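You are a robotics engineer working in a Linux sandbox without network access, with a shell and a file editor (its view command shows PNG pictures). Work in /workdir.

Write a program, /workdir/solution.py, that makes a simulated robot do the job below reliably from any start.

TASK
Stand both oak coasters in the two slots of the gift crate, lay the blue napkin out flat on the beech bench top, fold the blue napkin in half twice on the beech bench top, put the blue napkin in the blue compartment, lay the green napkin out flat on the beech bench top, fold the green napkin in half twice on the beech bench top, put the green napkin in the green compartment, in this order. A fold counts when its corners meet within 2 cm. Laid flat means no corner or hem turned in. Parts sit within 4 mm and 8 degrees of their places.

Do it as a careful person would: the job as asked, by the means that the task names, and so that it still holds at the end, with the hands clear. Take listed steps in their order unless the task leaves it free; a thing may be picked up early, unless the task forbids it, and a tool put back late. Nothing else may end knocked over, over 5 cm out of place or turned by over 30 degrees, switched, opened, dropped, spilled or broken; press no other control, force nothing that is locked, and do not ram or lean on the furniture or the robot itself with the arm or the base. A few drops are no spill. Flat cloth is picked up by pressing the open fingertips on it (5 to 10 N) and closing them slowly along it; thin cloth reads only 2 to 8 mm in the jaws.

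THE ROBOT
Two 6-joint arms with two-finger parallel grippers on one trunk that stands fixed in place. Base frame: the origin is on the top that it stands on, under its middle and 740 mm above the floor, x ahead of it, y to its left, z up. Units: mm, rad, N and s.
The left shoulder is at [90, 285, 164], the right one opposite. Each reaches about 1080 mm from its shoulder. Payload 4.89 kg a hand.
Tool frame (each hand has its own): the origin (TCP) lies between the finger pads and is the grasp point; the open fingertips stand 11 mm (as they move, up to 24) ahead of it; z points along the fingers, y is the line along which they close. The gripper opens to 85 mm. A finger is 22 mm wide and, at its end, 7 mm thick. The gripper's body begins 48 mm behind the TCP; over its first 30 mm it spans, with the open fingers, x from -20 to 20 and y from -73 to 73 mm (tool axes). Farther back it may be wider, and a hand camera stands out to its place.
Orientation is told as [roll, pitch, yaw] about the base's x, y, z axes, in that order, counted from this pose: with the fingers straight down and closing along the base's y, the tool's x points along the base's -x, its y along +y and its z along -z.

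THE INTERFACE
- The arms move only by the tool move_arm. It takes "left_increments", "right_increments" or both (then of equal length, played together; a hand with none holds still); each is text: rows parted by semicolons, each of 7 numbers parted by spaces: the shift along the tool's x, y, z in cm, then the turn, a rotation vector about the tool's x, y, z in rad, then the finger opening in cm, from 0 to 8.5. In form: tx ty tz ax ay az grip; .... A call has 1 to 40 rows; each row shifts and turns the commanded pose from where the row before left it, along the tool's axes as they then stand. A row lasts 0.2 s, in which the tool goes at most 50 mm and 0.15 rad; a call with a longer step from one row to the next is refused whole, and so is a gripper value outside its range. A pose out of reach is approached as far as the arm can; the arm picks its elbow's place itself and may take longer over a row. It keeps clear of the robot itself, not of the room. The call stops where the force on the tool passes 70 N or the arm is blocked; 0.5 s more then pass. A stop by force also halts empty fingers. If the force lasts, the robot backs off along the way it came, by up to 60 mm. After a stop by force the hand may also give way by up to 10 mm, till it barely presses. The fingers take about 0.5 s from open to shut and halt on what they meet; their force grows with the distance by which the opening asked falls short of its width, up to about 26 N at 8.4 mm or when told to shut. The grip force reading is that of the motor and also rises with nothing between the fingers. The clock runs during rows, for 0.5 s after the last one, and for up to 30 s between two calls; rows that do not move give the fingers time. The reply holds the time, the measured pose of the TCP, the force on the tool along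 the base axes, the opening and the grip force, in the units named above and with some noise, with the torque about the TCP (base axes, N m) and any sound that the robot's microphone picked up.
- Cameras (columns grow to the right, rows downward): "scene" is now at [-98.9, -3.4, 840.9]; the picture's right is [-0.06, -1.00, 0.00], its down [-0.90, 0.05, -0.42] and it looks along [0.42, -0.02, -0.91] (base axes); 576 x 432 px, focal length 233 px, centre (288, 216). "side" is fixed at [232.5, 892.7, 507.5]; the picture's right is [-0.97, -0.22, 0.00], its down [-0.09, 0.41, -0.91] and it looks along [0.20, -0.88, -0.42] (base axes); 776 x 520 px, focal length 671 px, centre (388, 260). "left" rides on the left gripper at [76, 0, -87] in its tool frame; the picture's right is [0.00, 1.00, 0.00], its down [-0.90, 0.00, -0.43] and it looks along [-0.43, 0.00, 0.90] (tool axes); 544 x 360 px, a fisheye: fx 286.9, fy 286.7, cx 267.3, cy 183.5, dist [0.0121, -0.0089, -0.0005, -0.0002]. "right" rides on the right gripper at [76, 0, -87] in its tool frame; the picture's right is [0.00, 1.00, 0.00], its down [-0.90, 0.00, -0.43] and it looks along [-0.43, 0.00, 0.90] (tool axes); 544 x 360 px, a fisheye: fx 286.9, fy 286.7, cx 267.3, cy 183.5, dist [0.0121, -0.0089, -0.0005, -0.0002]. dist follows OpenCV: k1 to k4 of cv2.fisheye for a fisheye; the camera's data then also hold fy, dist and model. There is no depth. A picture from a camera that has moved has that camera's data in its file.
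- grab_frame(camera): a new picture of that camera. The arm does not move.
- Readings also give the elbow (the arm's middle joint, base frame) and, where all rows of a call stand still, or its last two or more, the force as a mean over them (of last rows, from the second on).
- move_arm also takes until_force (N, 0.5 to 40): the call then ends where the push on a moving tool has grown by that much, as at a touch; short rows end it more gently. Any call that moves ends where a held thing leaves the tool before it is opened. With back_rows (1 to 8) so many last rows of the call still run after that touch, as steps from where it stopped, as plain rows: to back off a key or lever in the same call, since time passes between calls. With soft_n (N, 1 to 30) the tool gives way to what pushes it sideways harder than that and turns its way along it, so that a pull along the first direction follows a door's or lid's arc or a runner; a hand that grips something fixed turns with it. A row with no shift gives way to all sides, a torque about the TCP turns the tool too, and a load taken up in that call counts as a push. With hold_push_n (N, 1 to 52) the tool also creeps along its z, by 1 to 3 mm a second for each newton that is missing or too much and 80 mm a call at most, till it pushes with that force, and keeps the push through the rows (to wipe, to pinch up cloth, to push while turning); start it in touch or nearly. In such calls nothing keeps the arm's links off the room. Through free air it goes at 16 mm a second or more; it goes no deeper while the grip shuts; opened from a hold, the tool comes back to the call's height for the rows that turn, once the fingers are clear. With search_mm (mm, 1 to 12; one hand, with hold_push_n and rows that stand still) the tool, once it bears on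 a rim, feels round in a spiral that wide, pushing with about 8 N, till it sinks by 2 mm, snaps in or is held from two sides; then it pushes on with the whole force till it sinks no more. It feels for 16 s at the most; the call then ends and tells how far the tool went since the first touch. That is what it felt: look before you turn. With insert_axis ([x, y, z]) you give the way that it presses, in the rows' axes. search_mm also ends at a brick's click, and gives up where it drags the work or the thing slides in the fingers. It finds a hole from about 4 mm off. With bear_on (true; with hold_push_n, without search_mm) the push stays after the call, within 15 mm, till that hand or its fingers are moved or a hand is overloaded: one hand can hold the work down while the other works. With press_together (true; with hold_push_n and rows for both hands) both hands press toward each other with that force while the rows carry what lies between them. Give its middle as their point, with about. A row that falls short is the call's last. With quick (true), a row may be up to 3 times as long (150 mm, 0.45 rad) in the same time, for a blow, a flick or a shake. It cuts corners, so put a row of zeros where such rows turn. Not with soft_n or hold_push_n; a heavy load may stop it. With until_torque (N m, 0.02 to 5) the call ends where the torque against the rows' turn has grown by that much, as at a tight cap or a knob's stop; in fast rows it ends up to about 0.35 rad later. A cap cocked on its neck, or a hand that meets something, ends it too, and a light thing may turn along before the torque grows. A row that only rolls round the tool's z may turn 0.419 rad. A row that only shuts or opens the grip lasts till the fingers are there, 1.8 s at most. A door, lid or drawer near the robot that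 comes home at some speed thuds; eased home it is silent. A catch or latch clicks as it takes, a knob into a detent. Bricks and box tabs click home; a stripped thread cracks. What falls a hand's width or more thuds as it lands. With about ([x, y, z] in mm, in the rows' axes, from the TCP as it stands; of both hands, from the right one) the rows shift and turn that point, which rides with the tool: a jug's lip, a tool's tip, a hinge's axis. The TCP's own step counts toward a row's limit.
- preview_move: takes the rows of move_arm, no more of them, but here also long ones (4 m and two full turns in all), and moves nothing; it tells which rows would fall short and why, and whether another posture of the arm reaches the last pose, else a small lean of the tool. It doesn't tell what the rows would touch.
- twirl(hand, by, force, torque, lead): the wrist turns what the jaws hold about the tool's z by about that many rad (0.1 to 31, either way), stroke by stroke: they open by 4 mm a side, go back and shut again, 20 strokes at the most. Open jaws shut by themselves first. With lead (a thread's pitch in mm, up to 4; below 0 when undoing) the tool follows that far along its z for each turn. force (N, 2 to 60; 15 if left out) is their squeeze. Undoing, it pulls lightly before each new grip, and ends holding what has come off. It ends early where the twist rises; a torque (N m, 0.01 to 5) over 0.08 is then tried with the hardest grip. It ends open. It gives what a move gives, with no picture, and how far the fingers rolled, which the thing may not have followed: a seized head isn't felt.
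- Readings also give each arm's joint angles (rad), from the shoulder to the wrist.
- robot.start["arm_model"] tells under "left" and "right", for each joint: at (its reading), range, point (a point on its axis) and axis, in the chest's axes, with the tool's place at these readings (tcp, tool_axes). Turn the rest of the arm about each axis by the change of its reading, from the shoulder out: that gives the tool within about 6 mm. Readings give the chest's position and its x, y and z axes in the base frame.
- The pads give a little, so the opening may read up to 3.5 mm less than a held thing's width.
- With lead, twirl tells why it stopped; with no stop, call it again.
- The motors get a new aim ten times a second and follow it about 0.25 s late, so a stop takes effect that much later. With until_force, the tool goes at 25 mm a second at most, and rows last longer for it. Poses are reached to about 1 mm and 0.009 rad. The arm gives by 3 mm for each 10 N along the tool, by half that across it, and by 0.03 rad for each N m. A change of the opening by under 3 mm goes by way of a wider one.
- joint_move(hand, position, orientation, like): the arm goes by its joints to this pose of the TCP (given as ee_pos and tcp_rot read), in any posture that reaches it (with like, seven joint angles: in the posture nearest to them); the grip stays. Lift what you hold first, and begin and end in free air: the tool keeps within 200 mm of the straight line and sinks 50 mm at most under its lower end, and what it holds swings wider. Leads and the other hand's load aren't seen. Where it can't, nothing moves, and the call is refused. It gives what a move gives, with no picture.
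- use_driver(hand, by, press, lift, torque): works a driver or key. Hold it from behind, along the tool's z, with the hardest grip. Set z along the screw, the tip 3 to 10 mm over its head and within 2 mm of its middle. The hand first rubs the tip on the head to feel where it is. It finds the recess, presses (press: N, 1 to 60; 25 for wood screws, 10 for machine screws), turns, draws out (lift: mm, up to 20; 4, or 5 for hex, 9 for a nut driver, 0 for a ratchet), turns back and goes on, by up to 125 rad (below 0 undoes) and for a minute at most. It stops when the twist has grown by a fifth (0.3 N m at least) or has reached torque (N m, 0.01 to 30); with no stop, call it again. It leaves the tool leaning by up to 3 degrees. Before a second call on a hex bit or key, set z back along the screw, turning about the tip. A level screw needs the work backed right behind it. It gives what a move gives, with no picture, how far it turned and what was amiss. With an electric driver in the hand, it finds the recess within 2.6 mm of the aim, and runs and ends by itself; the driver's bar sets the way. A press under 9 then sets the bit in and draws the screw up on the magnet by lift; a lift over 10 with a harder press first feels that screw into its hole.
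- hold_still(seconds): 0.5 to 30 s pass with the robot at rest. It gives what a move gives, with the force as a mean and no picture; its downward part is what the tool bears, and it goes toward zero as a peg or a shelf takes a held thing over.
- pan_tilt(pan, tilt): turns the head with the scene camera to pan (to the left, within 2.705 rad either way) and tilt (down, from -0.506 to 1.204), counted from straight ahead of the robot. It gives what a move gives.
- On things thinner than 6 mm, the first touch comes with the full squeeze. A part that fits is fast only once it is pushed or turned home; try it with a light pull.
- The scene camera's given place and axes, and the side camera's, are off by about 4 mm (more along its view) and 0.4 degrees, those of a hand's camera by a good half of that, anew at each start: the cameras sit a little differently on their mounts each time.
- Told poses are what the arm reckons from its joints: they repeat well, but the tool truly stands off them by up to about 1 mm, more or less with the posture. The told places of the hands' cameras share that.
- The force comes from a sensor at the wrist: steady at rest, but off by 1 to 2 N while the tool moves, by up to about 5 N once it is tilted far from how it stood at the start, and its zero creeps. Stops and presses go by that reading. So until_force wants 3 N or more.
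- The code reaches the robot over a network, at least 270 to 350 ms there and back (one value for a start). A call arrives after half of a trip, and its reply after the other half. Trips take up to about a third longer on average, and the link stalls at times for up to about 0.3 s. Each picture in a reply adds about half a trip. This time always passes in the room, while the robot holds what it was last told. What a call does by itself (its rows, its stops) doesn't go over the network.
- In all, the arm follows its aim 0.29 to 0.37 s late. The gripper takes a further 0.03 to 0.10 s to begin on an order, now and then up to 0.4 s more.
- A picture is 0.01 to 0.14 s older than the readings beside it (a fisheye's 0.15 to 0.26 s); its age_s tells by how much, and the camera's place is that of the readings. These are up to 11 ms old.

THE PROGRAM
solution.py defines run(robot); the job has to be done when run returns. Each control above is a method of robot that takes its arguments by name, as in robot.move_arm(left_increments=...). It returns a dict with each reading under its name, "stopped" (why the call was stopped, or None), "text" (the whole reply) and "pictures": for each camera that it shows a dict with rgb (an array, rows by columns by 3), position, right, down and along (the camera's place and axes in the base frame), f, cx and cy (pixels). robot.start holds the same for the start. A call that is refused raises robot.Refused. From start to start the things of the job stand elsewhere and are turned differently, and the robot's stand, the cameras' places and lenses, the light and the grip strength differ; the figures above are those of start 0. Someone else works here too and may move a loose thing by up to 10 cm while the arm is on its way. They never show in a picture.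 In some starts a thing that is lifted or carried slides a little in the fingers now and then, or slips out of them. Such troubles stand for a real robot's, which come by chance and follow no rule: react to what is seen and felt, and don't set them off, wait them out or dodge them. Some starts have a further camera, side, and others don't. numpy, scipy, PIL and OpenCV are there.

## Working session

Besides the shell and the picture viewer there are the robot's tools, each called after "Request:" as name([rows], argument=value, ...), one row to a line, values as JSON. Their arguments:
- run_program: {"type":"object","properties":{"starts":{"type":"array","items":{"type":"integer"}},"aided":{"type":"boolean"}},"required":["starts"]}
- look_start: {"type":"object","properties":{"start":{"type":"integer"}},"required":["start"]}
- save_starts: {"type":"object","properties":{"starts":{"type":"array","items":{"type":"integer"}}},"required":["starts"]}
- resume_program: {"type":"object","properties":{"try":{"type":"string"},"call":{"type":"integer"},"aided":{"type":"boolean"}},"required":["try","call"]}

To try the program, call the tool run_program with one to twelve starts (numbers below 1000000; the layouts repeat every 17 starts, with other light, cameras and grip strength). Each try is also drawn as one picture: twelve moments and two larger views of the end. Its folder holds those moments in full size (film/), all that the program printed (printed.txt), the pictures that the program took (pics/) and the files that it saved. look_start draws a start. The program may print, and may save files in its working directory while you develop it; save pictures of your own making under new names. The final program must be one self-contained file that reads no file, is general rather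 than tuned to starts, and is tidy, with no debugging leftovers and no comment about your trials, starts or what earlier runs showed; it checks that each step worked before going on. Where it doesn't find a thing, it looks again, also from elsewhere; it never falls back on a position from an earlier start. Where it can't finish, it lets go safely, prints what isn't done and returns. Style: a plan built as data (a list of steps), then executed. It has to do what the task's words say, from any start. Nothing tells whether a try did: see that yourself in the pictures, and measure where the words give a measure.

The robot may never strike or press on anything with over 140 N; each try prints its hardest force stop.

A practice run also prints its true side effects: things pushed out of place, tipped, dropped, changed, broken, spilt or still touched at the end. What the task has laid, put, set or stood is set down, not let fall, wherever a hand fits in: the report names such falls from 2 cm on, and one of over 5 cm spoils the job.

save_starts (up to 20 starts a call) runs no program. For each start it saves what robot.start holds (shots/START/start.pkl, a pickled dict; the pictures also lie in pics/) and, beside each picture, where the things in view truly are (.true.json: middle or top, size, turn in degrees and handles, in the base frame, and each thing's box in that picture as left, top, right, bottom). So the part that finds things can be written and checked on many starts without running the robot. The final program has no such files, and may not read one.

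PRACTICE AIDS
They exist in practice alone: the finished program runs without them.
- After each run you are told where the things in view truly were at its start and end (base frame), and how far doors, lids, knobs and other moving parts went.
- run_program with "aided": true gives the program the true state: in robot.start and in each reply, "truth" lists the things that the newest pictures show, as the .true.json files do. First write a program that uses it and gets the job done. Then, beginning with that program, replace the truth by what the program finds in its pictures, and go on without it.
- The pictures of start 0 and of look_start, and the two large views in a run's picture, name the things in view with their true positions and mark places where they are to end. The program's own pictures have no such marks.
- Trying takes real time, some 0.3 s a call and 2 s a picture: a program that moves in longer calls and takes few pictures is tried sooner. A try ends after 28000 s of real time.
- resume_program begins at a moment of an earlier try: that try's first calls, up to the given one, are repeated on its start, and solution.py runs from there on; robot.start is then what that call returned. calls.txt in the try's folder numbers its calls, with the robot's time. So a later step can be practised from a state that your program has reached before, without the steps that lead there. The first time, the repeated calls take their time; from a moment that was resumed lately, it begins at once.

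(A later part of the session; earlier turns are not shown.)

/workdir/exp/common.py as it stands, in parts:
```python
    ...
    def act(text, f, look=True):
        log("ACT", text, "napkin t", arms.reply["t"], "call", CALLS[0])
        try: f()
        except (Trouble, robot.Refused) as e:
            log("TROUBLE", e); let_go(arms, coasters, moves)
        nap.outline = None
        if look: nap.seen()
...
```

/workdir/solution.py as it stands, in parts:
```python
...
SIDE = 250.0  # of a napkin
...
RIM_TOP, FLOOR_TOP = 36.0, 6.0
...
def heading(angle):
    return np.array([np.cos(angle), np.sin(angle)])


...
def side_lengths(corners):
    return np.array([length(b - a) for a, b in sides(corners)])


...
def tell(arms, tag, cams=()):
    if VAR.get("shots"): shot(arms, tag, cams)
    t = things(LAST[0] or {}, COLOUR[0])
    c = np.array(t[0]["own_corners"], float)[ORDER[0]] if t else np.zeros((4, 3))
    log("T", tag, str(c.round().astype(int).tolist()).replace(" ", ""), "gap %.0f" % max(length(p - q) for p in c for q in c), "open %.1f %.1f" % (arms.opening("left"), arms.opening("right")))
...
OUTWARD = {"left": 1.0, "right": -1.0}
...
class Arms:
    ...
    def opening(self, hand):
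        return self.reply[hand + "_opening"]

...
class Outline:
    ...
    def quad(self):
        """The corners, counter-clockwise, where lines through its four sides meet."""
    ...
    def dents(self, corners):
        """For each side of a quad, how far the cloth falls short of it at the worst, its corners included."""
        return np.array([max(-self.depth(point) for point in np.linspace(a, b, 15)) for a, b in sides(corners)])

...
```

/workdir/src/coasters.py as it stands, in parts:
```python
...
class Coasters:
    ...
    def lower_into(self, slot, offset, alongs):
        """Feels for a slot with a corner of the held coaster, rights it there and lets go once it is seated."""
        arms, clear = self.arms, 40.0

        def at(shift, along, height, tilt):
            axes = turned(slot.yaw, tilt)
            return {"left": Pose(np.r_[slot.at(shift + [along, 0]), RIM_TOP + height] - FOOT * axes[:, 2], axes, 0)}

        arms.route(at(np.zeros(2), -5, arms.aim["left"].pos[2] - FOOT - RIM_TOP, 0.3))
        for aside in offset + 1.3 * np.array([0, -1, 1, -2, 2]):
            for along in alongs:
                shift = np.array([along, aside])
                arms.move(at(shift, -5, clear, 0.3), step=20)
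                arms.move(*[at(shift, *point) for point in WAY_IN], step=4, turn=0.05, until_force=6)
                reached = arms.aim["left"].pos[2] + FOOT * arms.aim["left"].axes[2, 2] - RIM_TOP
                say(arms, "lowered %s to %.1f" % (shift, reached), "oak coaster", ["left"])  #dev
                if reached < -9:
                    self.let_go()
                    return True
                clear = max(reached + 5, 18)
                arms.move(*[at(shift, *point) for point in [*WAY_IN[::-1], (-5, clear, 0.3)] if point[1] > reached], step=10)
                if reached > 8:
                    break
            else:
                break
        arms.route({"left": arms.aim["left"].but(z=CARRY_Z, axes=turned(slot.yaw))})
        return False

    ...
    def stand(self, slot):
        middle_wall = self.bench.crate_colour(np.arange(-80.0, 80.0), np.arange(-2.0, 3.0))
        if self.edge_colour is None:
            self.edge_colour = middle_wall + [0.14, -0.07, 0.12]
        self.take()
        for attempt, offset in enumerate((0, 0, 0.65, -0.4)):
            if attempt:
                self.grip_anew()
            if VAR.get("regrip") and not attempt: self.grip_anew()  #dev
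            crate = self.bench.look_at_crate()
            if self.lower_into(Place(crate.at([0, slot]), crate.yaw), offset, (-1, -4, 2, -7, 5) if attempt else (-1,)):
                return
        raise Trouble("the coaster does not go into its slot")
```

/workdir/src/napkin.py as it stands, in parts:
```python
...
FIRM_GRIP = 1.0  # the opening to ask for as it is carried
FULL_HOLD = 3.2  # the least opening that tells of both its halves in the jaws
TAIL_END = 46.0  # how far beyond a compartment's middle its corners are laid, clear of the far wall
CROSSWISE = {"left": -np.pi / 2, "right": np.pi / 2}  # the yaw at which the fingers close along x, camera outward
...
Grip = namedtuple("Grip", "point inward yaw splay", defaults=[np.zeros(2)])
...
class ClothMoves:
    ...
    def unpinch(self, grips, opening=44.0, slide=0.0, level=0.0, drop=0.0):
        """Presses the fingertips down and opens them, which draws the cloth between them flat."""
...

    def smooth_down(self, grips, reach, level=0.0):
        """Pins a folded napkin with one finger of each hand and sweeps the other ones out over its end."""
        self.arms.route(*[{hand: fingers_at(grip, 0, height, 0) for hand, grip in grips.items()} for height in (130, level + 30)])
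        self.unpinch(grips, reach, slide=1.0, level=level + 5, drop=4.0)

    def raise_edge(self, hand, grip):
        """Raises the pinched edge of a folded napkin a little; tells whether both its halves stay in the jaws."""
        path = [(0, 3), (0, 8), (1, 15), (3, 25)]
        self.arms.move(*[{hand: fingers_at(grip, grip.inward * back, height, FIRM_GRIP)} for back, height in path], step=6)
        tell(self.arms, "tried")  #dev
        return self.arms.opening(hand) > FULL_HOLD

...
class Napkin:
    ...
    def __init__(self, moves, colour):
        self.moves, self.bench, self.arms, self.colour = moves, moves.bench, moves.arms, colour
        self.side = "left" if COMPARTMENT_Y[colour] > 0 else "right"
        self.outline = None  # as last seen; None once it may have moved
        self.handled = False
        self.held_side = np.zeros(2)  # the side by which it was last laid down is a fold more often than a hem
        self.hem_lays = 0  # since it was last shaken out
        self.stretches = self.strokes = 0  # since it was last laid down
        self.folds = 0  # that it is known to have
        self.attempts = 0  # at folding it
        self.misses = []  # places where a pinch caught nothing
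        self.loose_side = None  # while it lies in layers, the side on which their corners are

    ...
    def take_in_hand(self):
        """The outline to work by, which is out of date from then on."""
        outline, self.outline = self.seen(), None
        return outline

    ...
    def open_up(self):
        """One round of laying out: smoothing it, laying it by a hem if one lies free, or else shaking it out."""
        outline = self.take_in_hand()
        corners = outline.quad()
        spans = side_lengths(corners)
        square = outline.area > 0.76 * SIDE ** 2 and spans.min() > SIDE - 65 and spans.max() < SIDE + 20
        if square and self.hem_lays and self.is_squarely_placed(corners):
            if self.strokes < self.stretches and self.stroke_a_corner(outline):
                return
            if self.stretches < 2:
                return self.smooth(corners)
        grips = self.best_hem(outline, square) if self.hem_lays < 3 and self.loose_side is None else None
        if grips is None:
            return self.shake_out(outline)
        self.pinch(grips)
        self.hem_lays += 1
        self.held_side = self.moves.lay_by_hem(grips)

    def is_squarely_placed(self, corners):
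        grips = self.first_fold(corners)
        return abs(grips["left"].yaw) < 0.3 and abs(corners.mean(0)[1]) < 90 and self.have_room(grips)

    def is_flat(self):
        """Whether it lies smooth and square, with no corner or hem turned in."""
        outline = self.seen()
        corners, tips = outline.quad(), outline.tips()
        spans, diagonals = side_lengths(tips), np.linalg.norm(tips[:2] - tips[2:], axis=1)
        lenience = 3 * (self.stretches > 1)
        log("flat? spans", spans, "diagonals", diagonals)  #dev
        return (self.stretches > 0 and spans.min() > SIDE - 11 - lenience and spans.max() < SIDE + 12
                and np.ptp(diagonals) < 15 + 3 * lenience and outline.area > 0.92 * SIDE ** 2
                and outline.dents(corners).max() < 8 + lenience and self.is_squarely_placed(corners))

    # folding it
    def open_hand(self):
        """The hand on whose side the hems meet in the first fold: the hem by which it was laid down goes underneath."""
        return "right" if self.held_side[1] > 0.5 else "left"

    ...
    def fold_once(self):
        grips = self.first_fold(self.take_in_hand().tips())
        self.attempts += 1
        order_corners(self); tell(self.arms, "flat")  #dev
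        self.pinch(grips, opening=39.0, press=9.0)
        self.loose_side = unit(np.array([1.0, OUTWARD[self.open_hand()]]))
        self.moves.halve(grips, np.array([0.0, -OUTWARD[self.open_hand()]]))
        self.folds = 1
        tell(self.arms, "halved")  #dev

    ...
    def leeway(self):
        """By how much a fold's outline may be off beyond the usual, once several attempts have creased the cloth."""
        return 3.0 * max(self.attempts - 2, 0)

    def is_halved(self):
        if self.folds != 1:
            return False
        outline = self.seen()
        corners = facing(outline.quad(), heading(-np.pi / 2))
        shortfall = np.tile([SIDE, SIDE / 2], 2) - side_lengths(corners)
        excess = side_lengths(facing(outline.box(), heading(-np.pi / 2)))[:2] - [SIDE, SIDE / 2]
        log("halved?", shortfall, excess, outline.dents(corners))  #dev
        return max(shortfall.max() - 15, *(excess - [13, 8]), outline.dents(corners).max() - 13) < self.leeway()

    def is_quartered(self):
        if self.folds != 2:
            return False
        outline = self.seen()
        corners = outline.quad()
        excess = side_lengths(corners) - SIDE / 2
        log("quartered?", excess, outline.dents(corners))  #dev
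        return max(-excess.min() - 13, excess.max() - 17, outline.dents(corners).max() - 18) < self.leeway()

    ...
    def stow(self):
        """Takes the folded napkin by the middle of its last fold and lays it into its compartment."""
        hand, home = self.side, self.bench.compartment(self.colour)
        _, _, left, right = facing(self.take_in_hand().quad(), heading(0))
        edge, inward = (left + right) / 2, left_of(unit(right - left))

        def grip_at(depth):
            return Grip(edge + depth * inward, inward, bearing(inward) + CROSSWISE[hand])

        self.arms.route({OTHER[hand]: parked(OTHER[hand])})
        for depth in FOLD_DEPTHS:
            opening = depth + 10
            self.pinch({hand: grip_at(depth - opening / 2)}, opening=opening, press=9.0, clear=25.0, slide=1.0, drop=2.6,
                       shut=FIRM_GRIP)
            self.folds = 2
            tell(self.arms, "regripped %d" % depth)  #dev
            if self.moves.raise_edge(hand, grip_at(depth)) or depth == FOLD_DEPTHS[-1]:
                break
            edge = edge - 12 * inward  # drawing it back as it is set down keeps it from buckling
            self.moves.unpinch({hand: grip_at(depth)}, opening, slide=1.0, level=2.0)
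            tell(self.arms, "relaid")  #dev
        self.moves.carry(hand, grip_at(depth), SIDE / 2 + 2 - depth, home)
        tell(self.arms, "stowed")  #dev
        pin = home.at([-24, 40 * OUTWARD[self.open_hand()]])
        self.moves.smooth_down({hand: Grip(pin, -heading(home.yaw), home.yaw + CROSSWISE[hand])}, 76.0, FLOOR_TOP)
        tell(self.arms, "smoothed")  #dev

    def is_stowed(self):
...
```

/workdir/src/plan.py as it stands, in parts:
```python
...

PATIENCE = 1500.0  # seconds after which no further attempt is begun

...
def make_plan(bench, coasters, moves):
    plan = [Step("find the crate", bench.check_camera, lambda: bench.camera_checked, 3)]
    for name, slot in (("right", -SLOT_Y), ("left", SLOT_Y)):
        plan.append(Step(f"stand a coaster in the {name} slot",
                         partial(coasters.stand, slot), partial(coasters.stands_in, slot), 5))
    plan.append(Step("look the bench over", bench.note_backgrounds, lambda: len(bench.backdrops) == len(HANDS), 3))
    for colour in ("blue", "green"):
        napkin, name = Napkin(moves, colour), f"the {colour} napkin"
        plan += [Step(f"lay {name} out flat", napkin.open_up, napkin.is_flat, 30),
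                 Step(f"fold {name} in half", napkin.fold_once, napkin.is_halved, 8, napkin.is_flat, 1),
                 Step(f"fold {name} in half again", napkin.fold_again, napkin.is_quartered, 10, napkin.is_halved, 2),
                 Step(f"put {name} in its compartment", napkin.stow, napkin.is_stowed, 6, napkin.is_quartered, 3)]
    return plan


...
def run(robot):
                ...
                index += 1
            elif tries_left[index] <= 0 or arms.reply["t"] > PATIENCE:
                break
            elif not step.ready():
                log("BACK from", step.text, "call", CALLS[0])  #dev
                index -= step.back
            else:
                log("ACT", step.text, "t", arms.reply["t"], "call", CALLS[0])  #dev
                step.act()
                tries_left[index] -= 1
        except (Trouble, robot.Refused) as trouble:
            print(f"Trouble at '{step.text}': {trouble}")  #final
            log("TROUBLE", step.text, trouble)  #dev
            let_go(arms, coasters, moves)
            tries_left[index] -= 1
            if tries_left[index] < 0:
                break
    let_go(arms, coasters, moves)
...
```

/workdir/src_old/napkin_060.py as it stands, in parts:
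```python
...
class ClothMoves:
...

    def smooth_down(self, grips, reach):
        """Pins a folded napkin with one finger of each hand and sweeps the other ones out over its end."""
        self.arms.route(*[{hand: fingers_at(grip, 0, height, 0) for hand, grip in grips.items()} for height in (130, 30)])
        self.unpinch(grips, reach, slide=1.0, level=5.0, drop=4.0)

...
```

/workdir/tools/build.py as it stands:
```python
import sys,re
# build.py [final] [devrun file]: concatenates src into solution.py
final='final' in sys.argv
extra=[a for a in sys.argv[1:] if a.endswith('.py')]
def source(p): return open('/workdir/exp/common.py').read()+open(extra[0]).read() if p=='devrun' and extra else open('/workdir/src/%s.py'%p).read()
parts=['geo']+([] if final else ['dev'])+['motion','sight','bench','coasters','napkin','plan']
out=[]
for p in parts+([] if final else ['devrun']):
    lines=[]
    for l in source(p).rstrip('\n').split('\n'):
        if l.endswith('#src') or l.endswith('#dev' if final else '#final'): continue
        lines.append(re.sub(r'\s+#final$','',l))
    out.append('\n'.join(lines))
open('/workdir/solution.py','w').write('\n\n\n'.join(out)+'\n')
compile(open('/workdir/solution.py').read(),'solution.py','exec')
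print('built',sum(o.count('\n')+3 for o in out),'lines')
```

```bash
cd /workdir; cp src/napkin.py src_old/napkin_061.py; cp src/coasters.py src_old/coasters_061.py; cp src/plan.py src_old/plan_061.py; python3 - <<'E'
def edit(path, pairs):
    s=open(path).read()
    for a,b in pairs:
        assert s.count(a)==1,(path,a,s.count(a))
        s=s.replace(a,b)
    open(path,'w').write(s)
edit('src/napkin.py',[
("FULL_HOLD = 3.2  # the least opening that tells of both its halves in the jaws\n",
 "LOOSE_HOLD = 5.2  # an opening wider than this leaves some of its layers unclamped\n"),
('''    def smooth_down(self, grips, reach, level=0.0):''','''    def smooth_down(self, grips, reach):'''),
('''for height in (130, level + 30)])
        self.unpinch(grips, reach, slide=1.0, level=level + 5, drop=4.0)''','''for height in (130, 30)])
        self.unpinch(grips, reach, slide=1.0, level=5.0, drop=4.0)'''),
('''tells whether both its halves stay in the jaws."""''','''tells whether the jaws clamp it firmly."""'''),
("return self.arms.opening(hand) > FULL_HOLD","return self.arms.opening(hand) < LOOSE_HOLD"),
('''        pin = home.at([-24, 40 * OUTWARD[self.open_hand()]])
        self.moves.smooth_down({hand: Grip(pin, -heading(home.yaw), home.yaw + CROSSWISE[hand])}, 76.0, FLOOR_TOP)
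        tell(self.arms, "smoothed")  #dev
''',''),
("        self.hem_lays = 0  # since it was last shaken out\n","        self.rounds = 0  # of laying it out, since it was last folded\n        self.hem_lays = 0  # since it was last shaken out\n"),
('''        outline = self.take_in_hand()
        corners = outline.quad()
        spans = side_lengths(corners)
''','''        outline = self.take_in_hand()
        self.rounds += 1
        corners = outline.quad()
        spans = side_lengths(corners)
'''),
('''        lenience = 3 * (self.stretches > 1)
''','''        lenience = np.clip(self.rounds / 2 - 3, 0, 4)  # for a camera that makes it out a little small
'''),
('''        return (self.stretches > 0 and spans.min() > SIDE - 11 - lenience and spans.max() < SIDE + 12
                and np.ptp(diagonals) < 15 + 3 * lenience and outline.area > 0.92 * SIDE ** 2
                and outline.dents(corners).max() < 8 + lenience and self.is_squarely_placed(corners))
''','''        return (self.stretches > 0 and spans.min() > SIDE - 9.5 - lenience and spans.max() < SIDE + 12
                and np.ptp(diagonals) < 16.5 + 2 * lenience and outline.area > 0.92 * SIDE ** 2
                and outline.dents(corners).max() < 5 + 3 * self.stretches and self.is_squarely_placed(corners))
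'''),
('''        self.attempts += 1
''','''        self.attempts, self.rounds = self.attempts + 1, 0
'''),
("return 3.0 * max(self.attempts - 2, 0)","return 2.0 * max(self.attempts - 2, 0)"),
("max(shortfall.max() - 15, *(excess - [13, 8]), outline.dents(corners).max() - 13)","max(shortfall.max() - 11, *(excess - [13, 8]), outline.dents(corners).max() - 13)"),
("max(-excess.min() - 13, excess.max() - 17, outline.dents(corners).max() - 18)","max(np.abs(excess).max() - 9.1, outline.dents(corners).max() - 16)"),
])
edit('src/coasters.py',[
("for aside in offset + 1.3 * np.array([0, -1, 1, -2, 2]):","for aside in offset + 0.65 * np.array([0, -2, 2, -1, 1, -3, 3]):"),
("enumerate((0, 0, 0.65, -0.4))","enumerate((0, 0, 0.33, -0.33))"),
("(-1, -4, 2, -7, 5) if attempt else (-1,)","(-1, -4, 2, -7, 5) if attempt else (-1, 2)"),
])
edit('src/plan.py',[
("PATIENCE = 1500.0","PATIENCE = 1900.0"),
("napkin.is_flat, 30)","napkin.is_flat, 70)"),
('''                step.act()
''','''                print(f"{arms.reply['t']:.0f} s: {step.text}")  #final
                step.act()
'''),
])
E
grep -n "smooth_down\|FULL_HOLD\|LOOSE_HOLD" src/*.py; python3 tools/build.py final; python3 -c "import solution"; python3 -m pyflakes solution.py 2>&1 | head; awk 'length>132' solution.py | wc -l; grep -nE "log\(|say\(|tell\(|VAR|COLOUR\[|truth|#dev|#final|#src|open\(" solution.py; sed -n '/def lower_into/,/def let_go/p' solution.py
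```

```text
src/napkin.py:10:LOOSE_HOLD = 5.2  # an opening wider than this leaves some of its layers unclamped
src/napkin.py:301:    def smooth_down(self, grips, reach):
src/napkin.py:311:        return self.arms.opening(hand) < LOOSE_HOLD
src/napkin.py:604:            self.moves.smooth_down({hand: grip._replace(inward=-grip.inward) for hand, grip in grips.items()}, 84.0)
built 1558 lines
python3.13: No module named pyflakes
0
359:    logs = np.log(view.rgb.reshape(-1, 3) + 4.0)
361:    wood = (tints[:, 0] > 0.02) & (tints[:, 2] < -0.08) & (logs[:, 1] > np.percentile(logs[:, 1], 40)) & (logs.max(1) < np.log(254))
367:    r, g, b = cv2.split(np.log(cv2.GaussianBlur(view.rgb.astype(np.float32), (0, 0), 0.6) + 4))
497:    before, now = (np.log(cv2.GaussianBlur(rgb.astype(np.float32), (0, 0), 0.7) + 12) for rgb in (before, view.rgb))
499:    now -= np.median((now - before)[~coloured & (before.max(-1) < np.log(250))], axis=0)
    def lower_into(self, slot, offset, alongs):
        """Feels for a slot with a corner of the held coaster, rights it there and lets go once it is seated."""
        arms, clear = self.arms, 40.0

        def at(shift, along, height, tilt):
            axes = turned(slot.yaw, tilt)
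            return {"left": Pose(np.r_[slot.at(shift + [along, 0]), RIM_TOP + height] - FOOT * axes[:, 2], axes, 0)}

        arms.route(at(np.zeros(2), -5, arms.aim["left"].pos[2] - FOOT - RIM_TOP, 0.3))
        for aside in offset + 0.65 * np.array([0, -2, 2, -1, 1, -3, 3]):
            for along in alongs:
                shift = np.array([along, aside])
                arms.move(at(shift, -5, clear, 0.3), step=20)
                arms.move(*[at(shift, *point) for point in WAY_IN], step=4, turn=0.05, until_force=6)
                reached = arms.aim["left"].pos[2] + FOOT * arms.aim["left"].axes[2, 2] - RIM_TOP
                if reached < -9:
                    self.let_go()
                    return True
                clear = max(reached + 5, 18)
                arms.move(*[at(shift, *point) for point in [*WAY_IN[::-1], (-5, clear, 0.3)] if point[1] > reached], step=10)
                if reached > 8:
                    break
            else:
                break
        arms.route({"left": arms.aim["left"].but(z=CARRY_Z, axes=turned(slot.yaw))})
        return False

    def grip_anew(self):
        """Stands the held coaster on a compartment's floor and takes it again, as it may have slid in the fingers."""
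        arms, floor = self.arms, self.bench.compartment("green")
        standing = Pose([*floor.middle, FLOOR_TOP + FOOT], turned(floor.yaw), 0)
        arms.route({"left": standing.but(z=CARRY_Z)}, {"left": standing.but(by=35 * UP)})
        arms.move({"left": standing.but(by=-4 * UP)}, step=4, until_force=4)
        arms.holding.clear()
        for gap in (15, 30, 30):
            arms.move({"left": arms.aim["left"].but(grip=gap)})
            if self.pick(standing.but(grip=gap)):
                return
        raise Trouble("the coaster keeps slipping out of the fingers")

    def let_go(self):
```

```bash
cd /workdir; cat > tools/lint.py <<'E'
import ast,builtins,symtable,re
src=open('/workdir/solution.py').read()
top=symtable.symtable(src,'s','exec')
defined={s.get_name() for s in top.get_symbols() if s.is_assigned() or s.is_imported() or s.is_namespace()}
def walk(t):
    for s in t.get_symbols():
        if s.is_global() and s.is_referenced() and s.get_name() not in defined and not hasattr(builtins,s.get_name()): print("undefined",s.get_name(),t.get_name())
        if t.get_type()=="function" and s.is_local() and not s.is_referenced() and s.get_name() not in("_","self") and not any(s.get_name() in [x.get_name() for x in c.get_symbols()] for c in t.get_children()): print("unused local",s.get_name(),t.get_name())
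    for c in t.get_children(): walk(c)
walk(top)
names=defined|{n.name for n in ast.walk(ast.parse(src)) if isinstance(n,ast.FunctionDef)}|set(re.findall(r"self\.(\w+)",src))
for n in sorted(names):
    if len(re.findall(r"\b%s\b"%n,src))<2 and not n.startswith("__"): print("unused",n)
E
python3 tools/lint.py; sed -n 1,30p solution.py; sed -n '/^# -* the plan/,$p' solution.py; sed -n '/def stow/,/def is_stowed/p' solution.py; grep -nE "^\s*(if|else|for|try|except).*:$" -A1 solution.py | grep -B1 -E "^\d+-\s*$" | head; cp solution.py src_old/solution_062.py
```

```text
unused local way facing
unused local points blank
unused local .0 genexpr
unused local count straight_tracks
unused local .0 genexpr
unused local i play
unused local .0 genexpr
unused local marks __init__
unused local .0 genexpr
unused local .0 genexpr
unused local .0 genexpr
unused local .0 genexpr
unused local inward grips_now
unused local aim grips_now
unused local height at
unused local lean at
unused local .0 genexpr
unused local .0 genexpr
unused local lean at
unused local aim lift_off
unused local part at
unused local height at
unused local gone at
unused local height at
unused local gap at
unused local most draw_taut
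unused local out draw_taut
unused local span spread_and_lay
unused local gone at
unused local height at
unused local z swung
unused local frame swung
unused local gone at
unused local height at
unused local gone at
unused local height at
unused local share at
unused local gap at
unused local way halve
unused local part at
unused local height at
unused local lean at
unused local gap at
unused local beyond at
unused local height smooth_down
unused local grip raise_edge
unused local .0 genexpr
unused local .0 genexpr
unused local .0 genexpr
unused local tip best_tip
unused local .0 genexpr
unused local .0 genexpr
"""Packs the gift crate: two coasters into its slots, two napkins laid out, folded twice and put away.

Lengths are in mm and angles in rad, in the robot's base frame.
"""
import re
from collections import namedtuple
from functools import partial

import cv2
import numpy as np
from scipy import ndimage
from scipy.spatial.transform import Rotation

SIDE = 250.0  # of a napkin
CRATE = np.array([90.0, 198.0])  # half its length and width
COMPARTMENT = 84.0  # half its side
COMPARTMENT_Y = {"green": 108.0, "blue": -108.0}
SLOT_Y = 12.25
RIM_TOP, FLOOR_TOP = 36.0, 6.0
COASTER_TOP = 98.0  # as it stands in its holder
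WORK_SPOT = np.array([230.0, 0.0])  # the stretch of bench before the crate that both hands reach
UP = np.array([0.0, 0.0, 1.0])


class Trouble(Exception):
    """A step did not go as planned."""


class Overload(Trouble):
    """The robot stopped a move at its force limit."""
# ---------------------------------------------------------------- the plan

PATIENCE = 1900.0  # seconds after which no further attempt is begun

# act is repeated until done tells so, at most tries times. Should ready no longer hold, the plan goes back by so many steps.
Step = namedtuple("Step", "text act done tries ready back", defaults=[lambda: True, 0])


def make_plan(bench, coasters, moves):
    plan = [Step("find the crate", bench.check_camera, lambda: bench.camera_checked, 3)]
    for name, slot in (("right", -SLOT_Y), ("left", SLOT_Y)):
        plan.append(Step(f"stand a coaster in the {name} slot",
                         partial(coasters.stand, slot), partial(coasters.stands_in, slot), 5))
    plan.append(Step("look the bench over", bench.note_backgrounds, lambda: len(bench.backdrops) == len(HANDS), 3))
    for colour in ("blue", "green"):
        napkin, name = Napkin(moves, colour), f"the {colour} napkin"
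        plan += [Step(f"lay {name} out flat", napkin.open_up, napkin.is_flat, 70),
                 Step(f"fold {name} in half", napkin.fold_once, napkin.is_halved, 8, napkin.is_flat, 1),
                 Step(f"fold {name} in half again", napkin.fold_again, napkin.is_quartered, 10, napkin.is_halved, 2),
                 Step(f"put {name} in its compartment", napkin.stow, napkin.is_stowed, 6, napkin.is_quartered, 3)]
    return plan


def let_go(arms, coasters, moves):
    """Sets down whatever is still held and takes both hands aside."""
    for _ in range(3):
        try:
            coasters.put_back()
            moves.set_down()
            return arms.park()
        except (Trouble, arms.robot.Refused) as trouble:
            print("While letting go:", trouble)


def run(robot):
    arms = Arms(robot)
    bench = Bench(arms)
    coasters, moves = Coasters(bench), ClothMoves(bench)
    plan = make_plan(bench, coasters, moves)
    index, tries_left = 0, [step.tries for step in plan]
    while index < len(plan):
        step = plan[index]
        try:
            if step.done():
                index += 1
            elif tries_left[index] <= 0 or arms.reply["t"] > PATIENCE:
                break
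            elif not step.ready():
                index -= step.back
            else:
                print(f"{arms.reply['t']:.0f} s: {step.text}")
                step.act()
                tries_left[index] -= 1
        except (Trouble, robot.Refused) as trouble:
            print(f"Trouble at '{step.text}': {trouble}")
            let_go(arms, coasters, moves)
            tries_left[index] -= 1
            if tries_left[index] < 0:
                break
    let_go(arms, coasters, moves)
    print("Not done: " + "; ".join(step.text for step in plan[index:]) if index < len(plan) else "All done.")
    def stow(self):
        """Takes the folded napkin by the middle of its last fold and lays it into its compartment."""
        hand, home = self.side, self.bench.compartment(self.colour)
        _, _, left, right = facing(self.take_in_hand().quad(), heading(0))
        edge, inward = (left + right) / 2, left_of(unit(right - left))

        def grip_at(depth):
            return Grip(edge + depth * inward, inward, bearing(inward) + CROSSWISE[hand])

        self.arms.route({OTHER[hand]: parked(OTHER[hand])})
        for depth in FOLD_DEPTHS:
            opening = depth + 10
            self.pinch({hand: grip_at(depth - opening / 2)}, opening=opening, press=9.0, clear=25.0, slide=1.0, drop=2.6,
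                       shut=FIRM_GRIP)
            self.folds = 2
            if self.moves.raise_edge(hand, grip_at(depth)) or depth == FOLD_DEPTHS[-1]:
                break
            edge = edge - 12 * inward  # drawing it back as it is set down keeps it from buckling
            self.moves.unpinch({hand: grip_at(depth)}, opening, slide=1.0, level=2.0)
        self.moves.carry(hand, grip_at(depth), SIDE / 2 + 2 - depth, home)

    def is_stowed(self):grep: warning: stray \ before d
```

Request:
run_program(starts=[180,181,182,183,184,185,186,187,188,189,190,191], aided=false)

```text
start 180: the program ran to its end; ended at 1920 s after 779 calls; force stops 0; side effects: none; picture: runs/062_start180/film.png
truly, at the start (base frame, mm): oak coaster middle [592.0, 317.0, 53.0], turned -8.0 degrees; oak coaster middle [599.0, 372.0, 53.0], turned -8.0 degrees; blue napkin middle [455.0, -378.0, 21.0], its own corners [[453.0, -402.0, 1.0], [529.0, -397.0, 2.0], [520.0, -364.0, 9.0], [360.0, -345.0, 1.0]], 23% lying open; beech bench top top [325.0, -125.0, 0.0], turned -90.0 degrees; blue compartment top [475.0, -233.0, 6.0], turned 0.0 degrees; green napkin middle [494.0, 186.0, 22.0], its own corners [[496.0, 163.0, 4.0], [579.0, 159.0, 1.0], [552.0, 153.0, 52.0], [403.0, 256.0, 1.0]], 22% lying open; green compartment top [475.0, -17.0, 6.0], turned 0.0 degrees; light switch rocker middle [735.0, 200.0, 403.0], turned to 7.0 degrees (shut -7.0, open 7.0); folded teal t-shirt middle [522.0, -616.0, 30.0], turned -89.0 degrees; folded teal t-shirt middle [525.0, -614.0, 10.0], turned -91.0 degrees; plywood gift crate middle [475.0, -125.0, 18.0], turned 0.0 degrees; coaster holder middle [596.0, 345.0, 12.0], turned -8.0 degrees; yellow t-shirt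 middle [270.0, 300.0, 33.0], its own corners (two of the hem, then the upper outer ends) [[306.0, 387.0, 2.0], [179.0, 286.0, 2.0], [253.0, 263.0, 1.0], [357.0, 339.0, 1.0]], the middle of its top edge [317.0, 230.0, 10.0], 21% lying open
truly, at the end (base frame, mm): oak coaster middle [474.0, -112.0, 51.0], turned 0.0 degrees; oak coaster middle [473.0, -137.0, 51.0], turned 0.0 degrees; blue napkin middle [127.0, -4.0, 9.0], its own corners [[125.0, 135.0, 3.0], [119.0, 7.0, 8.0], [116.0, -173.0, 8.0], [157.0, -27.0, 1.0]], 27% lying open; beech bench top top [325.0, -125.0, 0.0], turned -90.0 degrees; blue compartment top [475.0, -233.0, 6.0], turned 0.0 degrees; green napkin middle [494.0, 186.0, 22.0], its own corners [[496.0, 163.0, 4.0], [579.0, 159.0, 1.0], [552.0, 153.0, 52.0], [403.0, 256.0, 1.0]], 22% lying open; green compartment top [475.0, -17.0, 6.0], turned 0.0 degrees; yellow t-shirt middle [271.0, 300.0, 33.0], its own corners (two of the hem, then the upper outer ends) [[306.0, 387.0, 2.0], [179.0, 286.0, 2.0], [253.0, 262.0, 1.0], [357.0, 339.0, 1.0]], the middle of its top edge [317.0, 230.0, 10.0], 21% lying open; plywood gift crate middle [475.0, -125.0, 18.0], turned 0.0 degrees; red t-shirt middle [270.0, -551.0, 34.0], its own corners (two of the hem, then the upper outer ends) [[357.0, -586.0, 2.0], [258.0, -459.0, 2.0], [233.0, -534.0, 1.0], [309.0, -637.0, 1.0]], the middle of its top edge [200.0, -597.0, 10.0], 21% lying open; coaster holder middle [596.0, 344.0, 12.0], turned -8.0 degrees; light switch rocker middle [735.0, 200.0, 403.0], turned to 7.0 degrees (shut -7.0, open 7.0)
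truly, parts that move: light switch rocker turns from -7 (shut) to 7 (open) degrees: 7 at the start, 7 to 7 on the way, 7 at the end; door lever turns from 0 (shut) to 40 (open) degrees: -0 at the start, -0 to -0 on the way, -0 at the end
0 s: find the crate
16 s: stand a coaster in the right slot
58 s: stand a coaster in the left slot
96 s: look the bench over
122 s: lay the blue napkin out flat
189 s: lay the blue napkin out flat
232 s: lay the blue napkin out flat
266 s: lay the blue napkin out flat
308 s: lay the blue napkin out flat
341 s: lay the blue napkin out flat
361 s: lay the blue napkin out flat
394 s: lay the blue napkin out flat
414 s: lay the blue napkin out flat
456 s: lay the blue napkin out flat
490 s: lay the blue napkin out flat
510 s: lay the blue napkin out flat
544 s: lay the blue napkin out flat
563 s: lay the blue napkin out flat
635 s: lay the blue napkin out flat
678 s: lay the blue napkin out flat
713 s: lay the blue napkin out flat
734 s: lay the blue napkin out flat
767 s: lay the blue napkin out flat
786 s: lay the blue napkin out flat
828 s: lay the blue napkin out flat
861 s: lay the blue napkin out flat
882 s: lay the blue napkin out flat
913 s: lay the blue napkin out flat
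936 s: lay the blue napkin out flat
980 s: lay the blue napkin out flat
1013 s: lay the blue napkin out flat
1035 s: lay the blue napkin out flat
1069 s: lay the blue napkin out flat
1091 s: lay the blue napkin out flat
Trouble at 'lay the blue napkin out flat': the right hand lost its hold
1147 s: lay the blue napkin out flat
Trouble at 'lay the blue napkin out flat': the napkin does not come open as it hangs
1213 s: lay the blue napkin out flat
Trouble at 'lay the blue napkin out flat': the napkin does not come open as it hangs
1280 s: lay the blue napkin out flat
1348 s: lay the blue napkin out flat
1391 s: lay the blue napkin out flat
1459 s: lay the blue napkin out flat
1501 s: lay the blue napkin out flat
1545 s: lay the blue napkin out flat
1618 s: lay the blue napkin out flat
1661 s: lay the blue napkin out flat
Trouble at 'lay the blue napkin out flat': stopped in row 13 (left hand): the arm was blocked (arm near the other arm); the commanded pose is now the measured one
1706 s: lay the blue napkin out flat
1776 s: lay the blue napkin out flat
1845 s: lay the blue napkin out flat
Not done: lay the blue napkin out flat; fold the blue napkin in half; fold the blue napkin in half again; put the blue napkin in its compartment; lay the green napkin out flat; fold the green napkin in half; fold the green napkin in half again; put the green napkin in its compartment

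start 181: the program ran to its end; ended at 1910 s after 786 calls; force stops 0; side effects: none; picture: runs/062_start181/film.png
truly, at the start (base frame, mm): oak coaster middle [536.0, 483.0, 53.0], turned -30.0 degrees; oak coaster middle [564.0, 531.0, 53.0], turned -30.0 degrees; blue napkin middle [455.0, -229.0, 21.0], its own corners [[453.0, -252.0, 1.0], [528.0, -247.0, 2.0], [520.0, -214.0, 9.0], [360.0, -195.0, 1.0]], 23% lying open; beech bench top top [325.0, 25.0, 0.0], turned -90.0 degrees; blue compartment top [475.0, -83.0, 6.0], turned 0.0 degrees; green napkin middle [494.0, 305.0, 18.0], its own corners [[484.0, 291.0, 1.0], [560.0, 274.0, 1.0], [576.0, 318.0, 4.0], [365.0, 326.0, 1.0]], 29% lying open; green compartment top [475.0, 133.0, 6.0], turned 0.0 degrees; light switch rocker middle [736.0, 350.0, 403.0], turned to 7.0 degrees (shut -7.0, open 7.0); plywood gift crate middle [475.0, 25.0, 18.0], turned 0.0 degrees; coaster holder middle [550.0, 507.0, 12.0], turned -30.0 degrees; yellow t-shirt middle [271.0, 450.0, 33.0], its own corners (two of the hem, then the upper outer ends) [[306.0, 537.0, 2.0], [179.0, 436.0, 2.0], [253.0, 413.0, 1.0], [357.0, 489.0, 1.0]], the middle of its top edge [317.0, 379.0, 10.0], 21% lying open
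truly, at the end (base frame, mm): oak coaster middle [477.0, 37.0, 51.0], turned 0.0 degrees; oak coaster middle [476.0, 12.0, 51.0], turned 0.0 degrees; blue napkin middle [469.0, -90.0, 11.0], its own corners [[512.0, -160.0, 14.0], [507.0, -163.0, 21.0], [495.0, -164.0, 14.0], [532.0, -151.0, 7.0]], 26% lying open; beech bench top top [325.0, 25.0, 0.0], turned -90.0 degrees; blue compartment top [475.0, -84.0, 6.0], turned 0.0 degrees; green napkin middle [216.0, 72.0, 2.0], its own corners [[341.0, 197.0, 2.0], [110.0, 175.0, 17.0], [95.0, -49.0, 5.0], [322.0, -47.0, 6.0]], 95% lying open; green compartment top [475.0, 133.0, 6.0], turned 0.0 degrees; red t-shirt middle [270.0, -401.0, 34.0], its own corners (two of the hem, then the upper outer ends) [[357.0, -436.0, 2.0], [258.0, -309.0, 2.0], [233.0, -384.0, 1.0], [309.0, -487.0, 1.0]], the middle of its top edge [200.0, -447.0, 10.0], 21% lying open; yellow t-shirt middle [271.0, 450.0, 33.0], its own corners (two of the hem, then the upper outer ends) [[306.0, 537.0, 2.0], [179.0, 436.0, 2.0], [253.0, 413.0, 1.0], [357.0, 489.0, 1.0]], the middle of its top edge [317.0, 379.0, 10.0], 21% lying open; folded teal t-shirt middle [522.0, -466.0, 30.0], turned -90.0 degrees; folded teal t-shirt middle [525.0, -464.0, 10.0], turned -91.0 degrees; plywood gift crate middle [475.0, 24.0, 18.0], turned 0.0 degrees; light switch rocker middle [736.0, 350.0, 403.0], turned to 7.0 degrees (shut -7.0, open 7.0); coaster holder middle [550.0, 506.0, 12.0], turned -30.0 degrees
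truly, parts that move: light switch rocker turns from -7 (shut) to 7 (open) degrees: 7 at the start, 7 to 7 on the way, 7 at the end; door lever turns from 0 (shut) to 40 (open) degrees: -0 at the start, -0 to -0 on the way, -0 at the end
0 s: find the crate
16 s: stand a coaster in the right slot
55 s: stand a coaster in the left slot
92 s: look the bench over
117 s: lay the blue napkin out flat
185 s: lay the blue napkin out flat
226 s: lay the blue napkin out flat
256 s: lay the blue napkin out flat
285 s: lay the blue napkin out flat
327 s: lay the blue napkin out flat
360 s: fold the blue napkin in half
391 s: fold the blue napkin in half again
454 s: put the blue napkin in its compartment
500 s: lay the green napkin out flat
566 s: lay the green napkin out flat
605 s: lay the green napkin out flat
637 s: lay the green napkin out flat
655 s: lay the green napkin out flat
687 s: lay the green napkin out flat
728 s: lay the green napkin out flat
760 s: lay the green napkin out flat
791 s: lay the green napkin out flat
833 s: lay the green napkin out flat
865 s: fold the green napkin in half
897 s: fold the green napkin in half again
959 s: lay the green napkin out flat
1029 s: lay the green napkin out flat
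1099 s: lay the green napkin out flat
1138 s: lay the green napkin out flat
1177 s: lay the green napkin out flat
1209 s: lay the green napkin out flat
1228 s: lay the green napkin out flat
1260 s: fold the green napkin in half
1292 s: lay the green napkin out flat
1364 s: lay the green napkin out flat
1405 s: lay the green napkin out flat
1438 s: lay the green napkin out flat
1470 s: lay the green napkin out flat
1510 s: lay the green napkin out flat
1542 s: lay the green napkin out flat
1560 s: lay the green napkin out flat
1592 s: lay the green napkin out flat
1612 s: lay the green napkin out flat
1653 s: lay the green napkin out flat
1685 s: lay the green napkin out flat
1708 s: lay the green napkin out flat
1740 s: lay the green napkin out flat
1763 s: lay the green napkin out flat
1831 s: lay the green napkin out flat
1873 s: lay the green napkin out flat
Not done: lay the green napkin out flat; fold the green napkin in half; fold the green napkin in half again; put the green napkin in its compartment

start 182: the program ran to its end; ended at 1108 s after 472 calls; force stops 0; side effects: none; picture: runs/062_start182/film.png
truly, at the start (base frame, mm): oak coaster middle [457.0, 336.0, 53.0], turned 4.0 degrees; oak coaster middle [453.0, 392.0, 53.0], turned 4.0 degrees; blue napkin middle [455.0, -378.0, 21.0], its own corners [[453.0, -402.0, 1.0], [529.0, -397.0, 2.0], [520.0, -364.0, 9.0], [360.0, -345.0, 1.0]], 23% lying open; beech bench top top [325.0, -125.0, 0.0], turned -90.0 degrees; blue compartment top [475.0, -233.0, 6.0], turned 0.0 degrees; green napkin middle [457.0, 177.0, 19.0], its own corners [[486.0, 166.0, 1.0], [541.0, 153.0, 20.0], [522.0, 159.0, 40.0], [357.0, 216.0, 1.0]], 20% lying open; green compartment top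 [475.0, -17.0, 6.0], turned 0.0 degrees; light switch rocker middle [735.0, 200.0, 403.0], turned to 7.0 degrees (shut -7.0, open 7.0); plywood gift crate middle [475.0, -125.0, 18.0], turned 0.0 degrees; coaster holder middle [455.0, 364.0, 12.0], turned 4.0 degrees; folded teal t-shirt middle [522.0, -616.0, 30.0], turned -89.0 degrees; folded teal t-shirt middle [525.0, -614.0, 10.0], turned -91.0 degrees; yellow t-shirt middle [270.0, 300.0, 33.0], its own corners (two of the hem, then the upper outer ends) [[306.0, 387.0, 2.0], [179.0, 286.0, 2.0], [253.0, 263.0, 1.0], [357.0, 339.0, 1.0]], the middle of its top edge [317.0, 230.0, 10.0], 21% lying open; red t-shirt middle [270.0, -551.0, 34.0], its own corners (two of the hem, then the upper outer ends) [[357.0, -586.0, 2.0], [258.0, -459.0, 2.0], [233.0, -534.0, 1.0], [309.0, -637.0, 1.0]], the middle of its top edge [200.0, -597.0, 10.0], 21% lying open
truly, at the end (base frame, mm): oak coaster middle [475.0, -114.0, 51.0], turned 0.0 degrees; oak coaster middle [475.0, -138.0, 51.0], turned 0.0 degrees; blue napkin middle [467.0, -231.0, 11.0], its own corners [[519.0, -170.0, 28.0], [530.0, -175.0, 7.0], [523.0, -168.0, 9.0], [510.0, -175.0, 19.0]], 24% lying open; beech bench top top [325.0, -125.0, 0.0], turned -90.0 degrees; blue compartment top [475.0, -234.0, 6.0], turned 0.0 degrees; green napkin middle [469.0, -21.0, 12.0], its own corners [[553.0, 17.0, 8.0], [530.0, 17.0, 18.0], [528.0, 23.0, 19.0], [542.0, 22.0, 17.0]], 24% lying open; green compartment top [475.0, -18.0, 6.0], turned 0.0 degrees; yellow t-shirt middle [271.0, 300.0, 33.0], its own corners (two of the hem, then the upper outer ends) [[306.0, 387.0, 2.0], [179.0, 286.0, 2.0], [253.0, 263.0, 1.0], [357.0, 339.0, 1.0]], the middle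 of its top edge [316.0, 229.0, 9.0], 21% lying open; coaster holder middle [455.0, 364.0, 12.0], turned 4.0 degrees; plywood gift crate middle [475.0, -126.0, 18.0], turned 0.0 degrees; red t-shirt middle [270.0, -551.0, 34.0], its own corners (two of the hem, then the upper outer ends) [[357.0, -586.0, 2.0], [258.0, -459.0, 2.0], [233.0, -534.0, 1.0], [309.0, -637.0, 1.0]], the middle of its top edge [200.0, -597.0, 10.0], 21% lying open; light switch rocker middle [735.0, 200.0, 403.0], turned to 7.0 degrees (shut -7.0, open 7.0)
truly, parts that move: light switch rocker turns from -7 (shut) to 7 (open) degrees: 7 at the start, 7 to 7 on the way, 7 at the end; door lever turns from 0 (shut) to 40 (open) degrees: -0 at the start, -0 to -0 on the way, -0 at the end
0 s: find the crate
16 s: stand a coaster in the right slot
60 s: stand a coaster in the left slot
108 s: look the bench over
133 s: lay the blue napkin out flat
225 s: lay the blue napkin out flat
266 s: lay the blue napkin out flat
298 s: lay the blue napkin out flat
317 s: fold the blue napkin in half
349 s: fold the blue napkin in half again
410 s: lay the blue napkin out flat
505 s: lay the blue napkin out flat
546 s: lay the blue napkin out flat
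584 s: lay the blue napkin out flat
616 s: lay the blue napkin out flat
638 s: lay the blue napkin out flat
671 s: fold the blue napkin in half
702 s: fold the blue napkin in half again
765 s: put the blue napkin in its compartment
813 s: lay the green napkin out flat
876 s: lay the green napkin out flat
915 s: lay the green napkin out flat
947 s: lay the green napkin out flat
965 s: fold the green napkin in half
995 s: fold the green napkin in half again
1058 s: put the green napkin in its compartment
All done.

start 183: the program ran to its end; ended at 1332 s after 546 calls; force stops 0; side effects: none; picture: runs/062_start183/film.png
truly, at the start (base frame, mm): oak coaster middle [596.0, 324.0, 53.0], turned 32.0 degrees; oak coaster middle [567.0, 371.0, 53.0], turned 32.0 degrees; blue napkin middle [455.0, -378.0, 21.0], its own corners [[453.0, -402.0, 1.0], [529.0, -397.0, 2.0], [520.0, -364.0, 9.0], [360.0, -345.0, 1.0]], 23% lying open; beech bench top top [325.0, -125.0, 0.0], turned -90.0 degrees; blue compartment top [475.0, -233.0, 6.0], turned 0.0 degrees; green napkin middle [484.0, 157.0, 19.0], its own corners [[474.0, 151.0, 1.0], [578.0, 165.0, 2.0], [533.0, 169.0, 29.0], [357.0, 148.0, 1.0]], 24% lying open; green compartment top [475.0, -17.0, 6.0], turned 0.0 degrees; light switch rocker middle [735.0, 200.0, 403.0], turned to 7.0 degrees (shut -7.0, open 7.0); coaster holder middle [582.0, 347.0, 12.0], turned 32.0 degrees; plywood gift crate middle [475.0, -125.0, 18.0], turned 0.0 degrees; yellow t-shirt middle [270.0, 300.0, 33.0], its own corners (two of the hem, then the upper outer ends) [[306.0, 387.0, 2.0], [179.0, 286.0, 2.0], [253.0, 263.0, 1.0], [357.0, 339.0, 1.0]], the middle of its top edge [317.0, 230.0, 10.0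], 21% lying open; folded teal t-shirt middle [522.0, -616.0, 30.0], turned -89.0 degrees; folded teal t-shirt middle [525.0, -614.0, 10.0], turned -91.0 degrees
truly, at the end (base frame, mm): oak coaster middle [475.0, -112.0, 51.0], turned 0.0 degrees; oak coaster middle [475.0, -137.0, 51.0], turned 0.0 degrees; blue napkin middle [470.0, -235.0, 11.0], its own corners [[527.0, -290.0, 7.0], [520.0, -283.0, 17.0], [535.0, -294.0, 17.0], [519.0, -288.0, 15.0]], 24% lying open; beech bench top top [325.0, -125.0, 0.0], turned -90.0 degrees; blue compartment top [475.0, -233.0, 6.0], turned 0.0 degrees; green napkin middle [476.0, -9.0, 10.0], its own corners [[541.0, 48.0, 7.0], [525.0, 39.0, 14.0], [534.0, 48.0, 19.0], [535.0, 52.0, 20.0]], 25% lying open; green compartment top [475.0, -17.0, 6.0], turned 0.0 degrees; yellow t-shirt middle [271.0, 300.0, 33.0], its own corners (two of the hem, then the upper outer ends) [[306.0, 387.0, 2.0], [179.0, 286.0, 2.0], [253.0, 263.0, 1.0], [357.0, 339.0, 1.0]], the middle of its top edge [317.0, 230.0, 10.0], 21% lying open; plywood gift crate middle [475.0, -125.0, 18.0], turned 0.0 degrees; red t-shirt middle [270.0, -551.0, 34.0], its own corners (two of the hem, then the upper outer ends) [[357.0, -586.0, 2.0], [258.0, -459.0, 2.0], [233.0, -534.0, 1.0], [309.0, -637.0, 1.0]], the middle of its top edge [200.0, -597.0, 10.0], 21% lying open; coaster holder middle [580.0, 349.0, 12.0], turned 32.0 degrees; light switch rocker middle [735.0, 200.0, 403.0], turned to 7.0 degrees (shut -7.0, open 7.0)
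truly, parts that move: light switch rocker turns from -7 (shut) to 7 (open) degrees: 7 at the start, 7 to 7 on the way, 7 at the end; door lever turns from 0 (shut) to 40 (open) degrees: -0 at the start, -0 to -0 on the way, -0 at the end
0 s: find the crate
16 s: stand a coaster in the right slot
56 s: stand a coaster in the left slot
98 s: look the bench over
122 s: lay the blue napkin out flat
190 s: lay the blue napkin out flat
232 s: lay the blue napkin out flat
264 s: lay the blue napkin out flat
282 s: fold the blue napkin in half
314 s: lay the blue napkin out flat
385 s: lay the blue napkin out flat
Trouble at 'lay the blue napkin out flat': the left hand lost its hold
428 s: lay the blue napkin out flat
Trouble at 'lay the blue napkin out flat': the pinch did not catch the cloth
456 s: lay the blue napkin out flat
522 s: lay the blue napkin out flat
562 s: lay the blue napkin out flat
593 s: lay the blue napkin out flat
611 s: lay the blue napkin out flat
643 s: lay the blue napkin out flat
685 s: lay the blue napkin out flat
718 s: fold the blue napkin in half
750 s: fold the blue napkin in half again
812 s: put the blue napkin in its compartment
860 s: lay the green napkin out flat
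923 s: lay the green napkin out flat
Trouble at 'lay the green napkin out flat': the left hand lost its hold
944 s: lay the green napkin out flat
984 s: lay the green napkin out flat
1016 s: lay the green napkin out flat
1034 s: lay the green napkin out flat
1066 s: lay the green napkin out flat
1106 s: lay the green napkin out flat
1138 s: lay the green napkin out flat
1156 s: lay the green napkin out flat
1189 s: fold the green napkin in half
1219 s: fold the green napkin in half again
1282 s: put the green napkin in its compartment
All done.

start 184: the program ran to its end; ended at 724 s after 307 calls; force stops 0; side effects: none; picture: runs/062_start184/film.png
truly, at the start (base frame, mm): oak coaster middle [501.0, 441.0, 53.0], turned -13.0 degrees; oak coaster middle [514.0, 496.0, 53.0], turned -13.0 degrees; blue napkin middle [455.0, -278.0, 21.0], its own corners [[453.0, -302.0, 1.0], [529.0, -297.0, 2.0], [520.0, -264.0, 9.0], [360.0, -245.0, 1.0]], 23% lying open; beech bench top top [325.0, -25.0, 0.0], turned -90.0 degrees; blue compartment top [475.0, -133.0, 6.0], turned 0.0 degrees; green napkin middle [501.0, 255.0, 17.0], its own corners [[501.0, 241.0, 1.0], [591.0, 247.0, 1.0], [552.0, 258.0, 30.0], [377.0, 274.0, 1.0]], 21% lying open; green compartment top [475.0, 83.0, 6.0], turned 0.0 degrees; yellow t-shirt middle [271.0, 400.0, 33.0], its own corners (two of the hem, then the upper outer ends) [[306.0, 487.0, 2.0], [178.0, 386.0, 2.0], [253.0, 363.0, 1.0], [357.0, 439.0, 1.0]], the middle of its top edge [317.0, 330.0, 10.0], 21% lying open; plywood gift crate middle [475.0, -25.0, 18.0], turned 0.0 degrees; coaster holder middle [508.0, 469.0, 12.0], turned -13.0 degrees; folded teal t-shirt middle [522.0, -516.0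, 30.0], turned -89.0 degrees; folded teal t-shirt middle [525.0, -514.0, 10.0], turned -91.0 degrees
truly, at the end (base frame, mm): oak coaster middle [473.0, -13.0, 51.0], turned 0.0 degrees; oak coaster middle [475.0, -37.0, 51.0], turned 0.0 degrees; blue napkin middle [478.0, -134.0, 11.0], its own corners [[534.0, -189.0, 18.0], [523.0, -191.0, 10.0], [550.0, -195.0, 7.0], [536.0, -190.0, 8.0]], 27% lying open; beech bench top top [325.0, -25.0, 0.0], turned -90.0 degrees; blue compartment top [475.0, -133.0, 6.0], turned 0.0 degrees; green napkin middle [473.0, 87.0, 11.0], its own corners [[535.0, 145.0, 7.0], [530.0, 142.0, 26.0], [527.0, 142.0, 23.0], [534.0, 146.0, 7.0]], 25% lying open; green compartment top [475.0, 83.0, 6.0], turned 0.0 degrees; yellow t-shirt middle [270.0, 400.0, 33.0], its own corners (two of the hem, then the upper outer ends) [[306.0, 487.0, 2.0], [178.0, 386.0, 2.0], [253.0, 363.0, 1.0], [357.0, 439.0, 1.0]], the middle of its top edge [317.0, 330.0, 10.0], 21% lying open; red t-shirt middle [270.0, -451.0, 34.0], its own corners (two of the hem, then the upper outer ends) [[357.0, -486.0, 2.0], [258.0, -359.0, 2.0], [233.0, -434.0, 1.0], [309.0, -537.0, 1.0]], the middle of its top edge [200.0, -497.0, 10.0], 21% lying open; coaster holder middle [508.0, 469.0, 12.0], turned -13.0 degrees; folded teal t-shirt middle [522.0, -516.0, 30.0], turned -89.0 degrees; folded teal t-shirt middle [525.0, -514.0, 10.0], turned -91.0 degrees; plywood gift crate middle [475.0, -25.0, 18.0], turned 0.0 degrees; light switch rocker middle [735.0, 300.0, 403.0], turned to 7.0 degrees (shut -7.0, open 7.0)
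truly, parts that move: light switch rocker turns from -7 (shut) to 7 (open) degrees: 7 at the start, 7 to 7 on the way, 7 at the end; door lever turns from 0 (shut) to 40 (open) degrees: -0 at the start, -0 to -0 on the way, -0 at the end
0 s: find the crate
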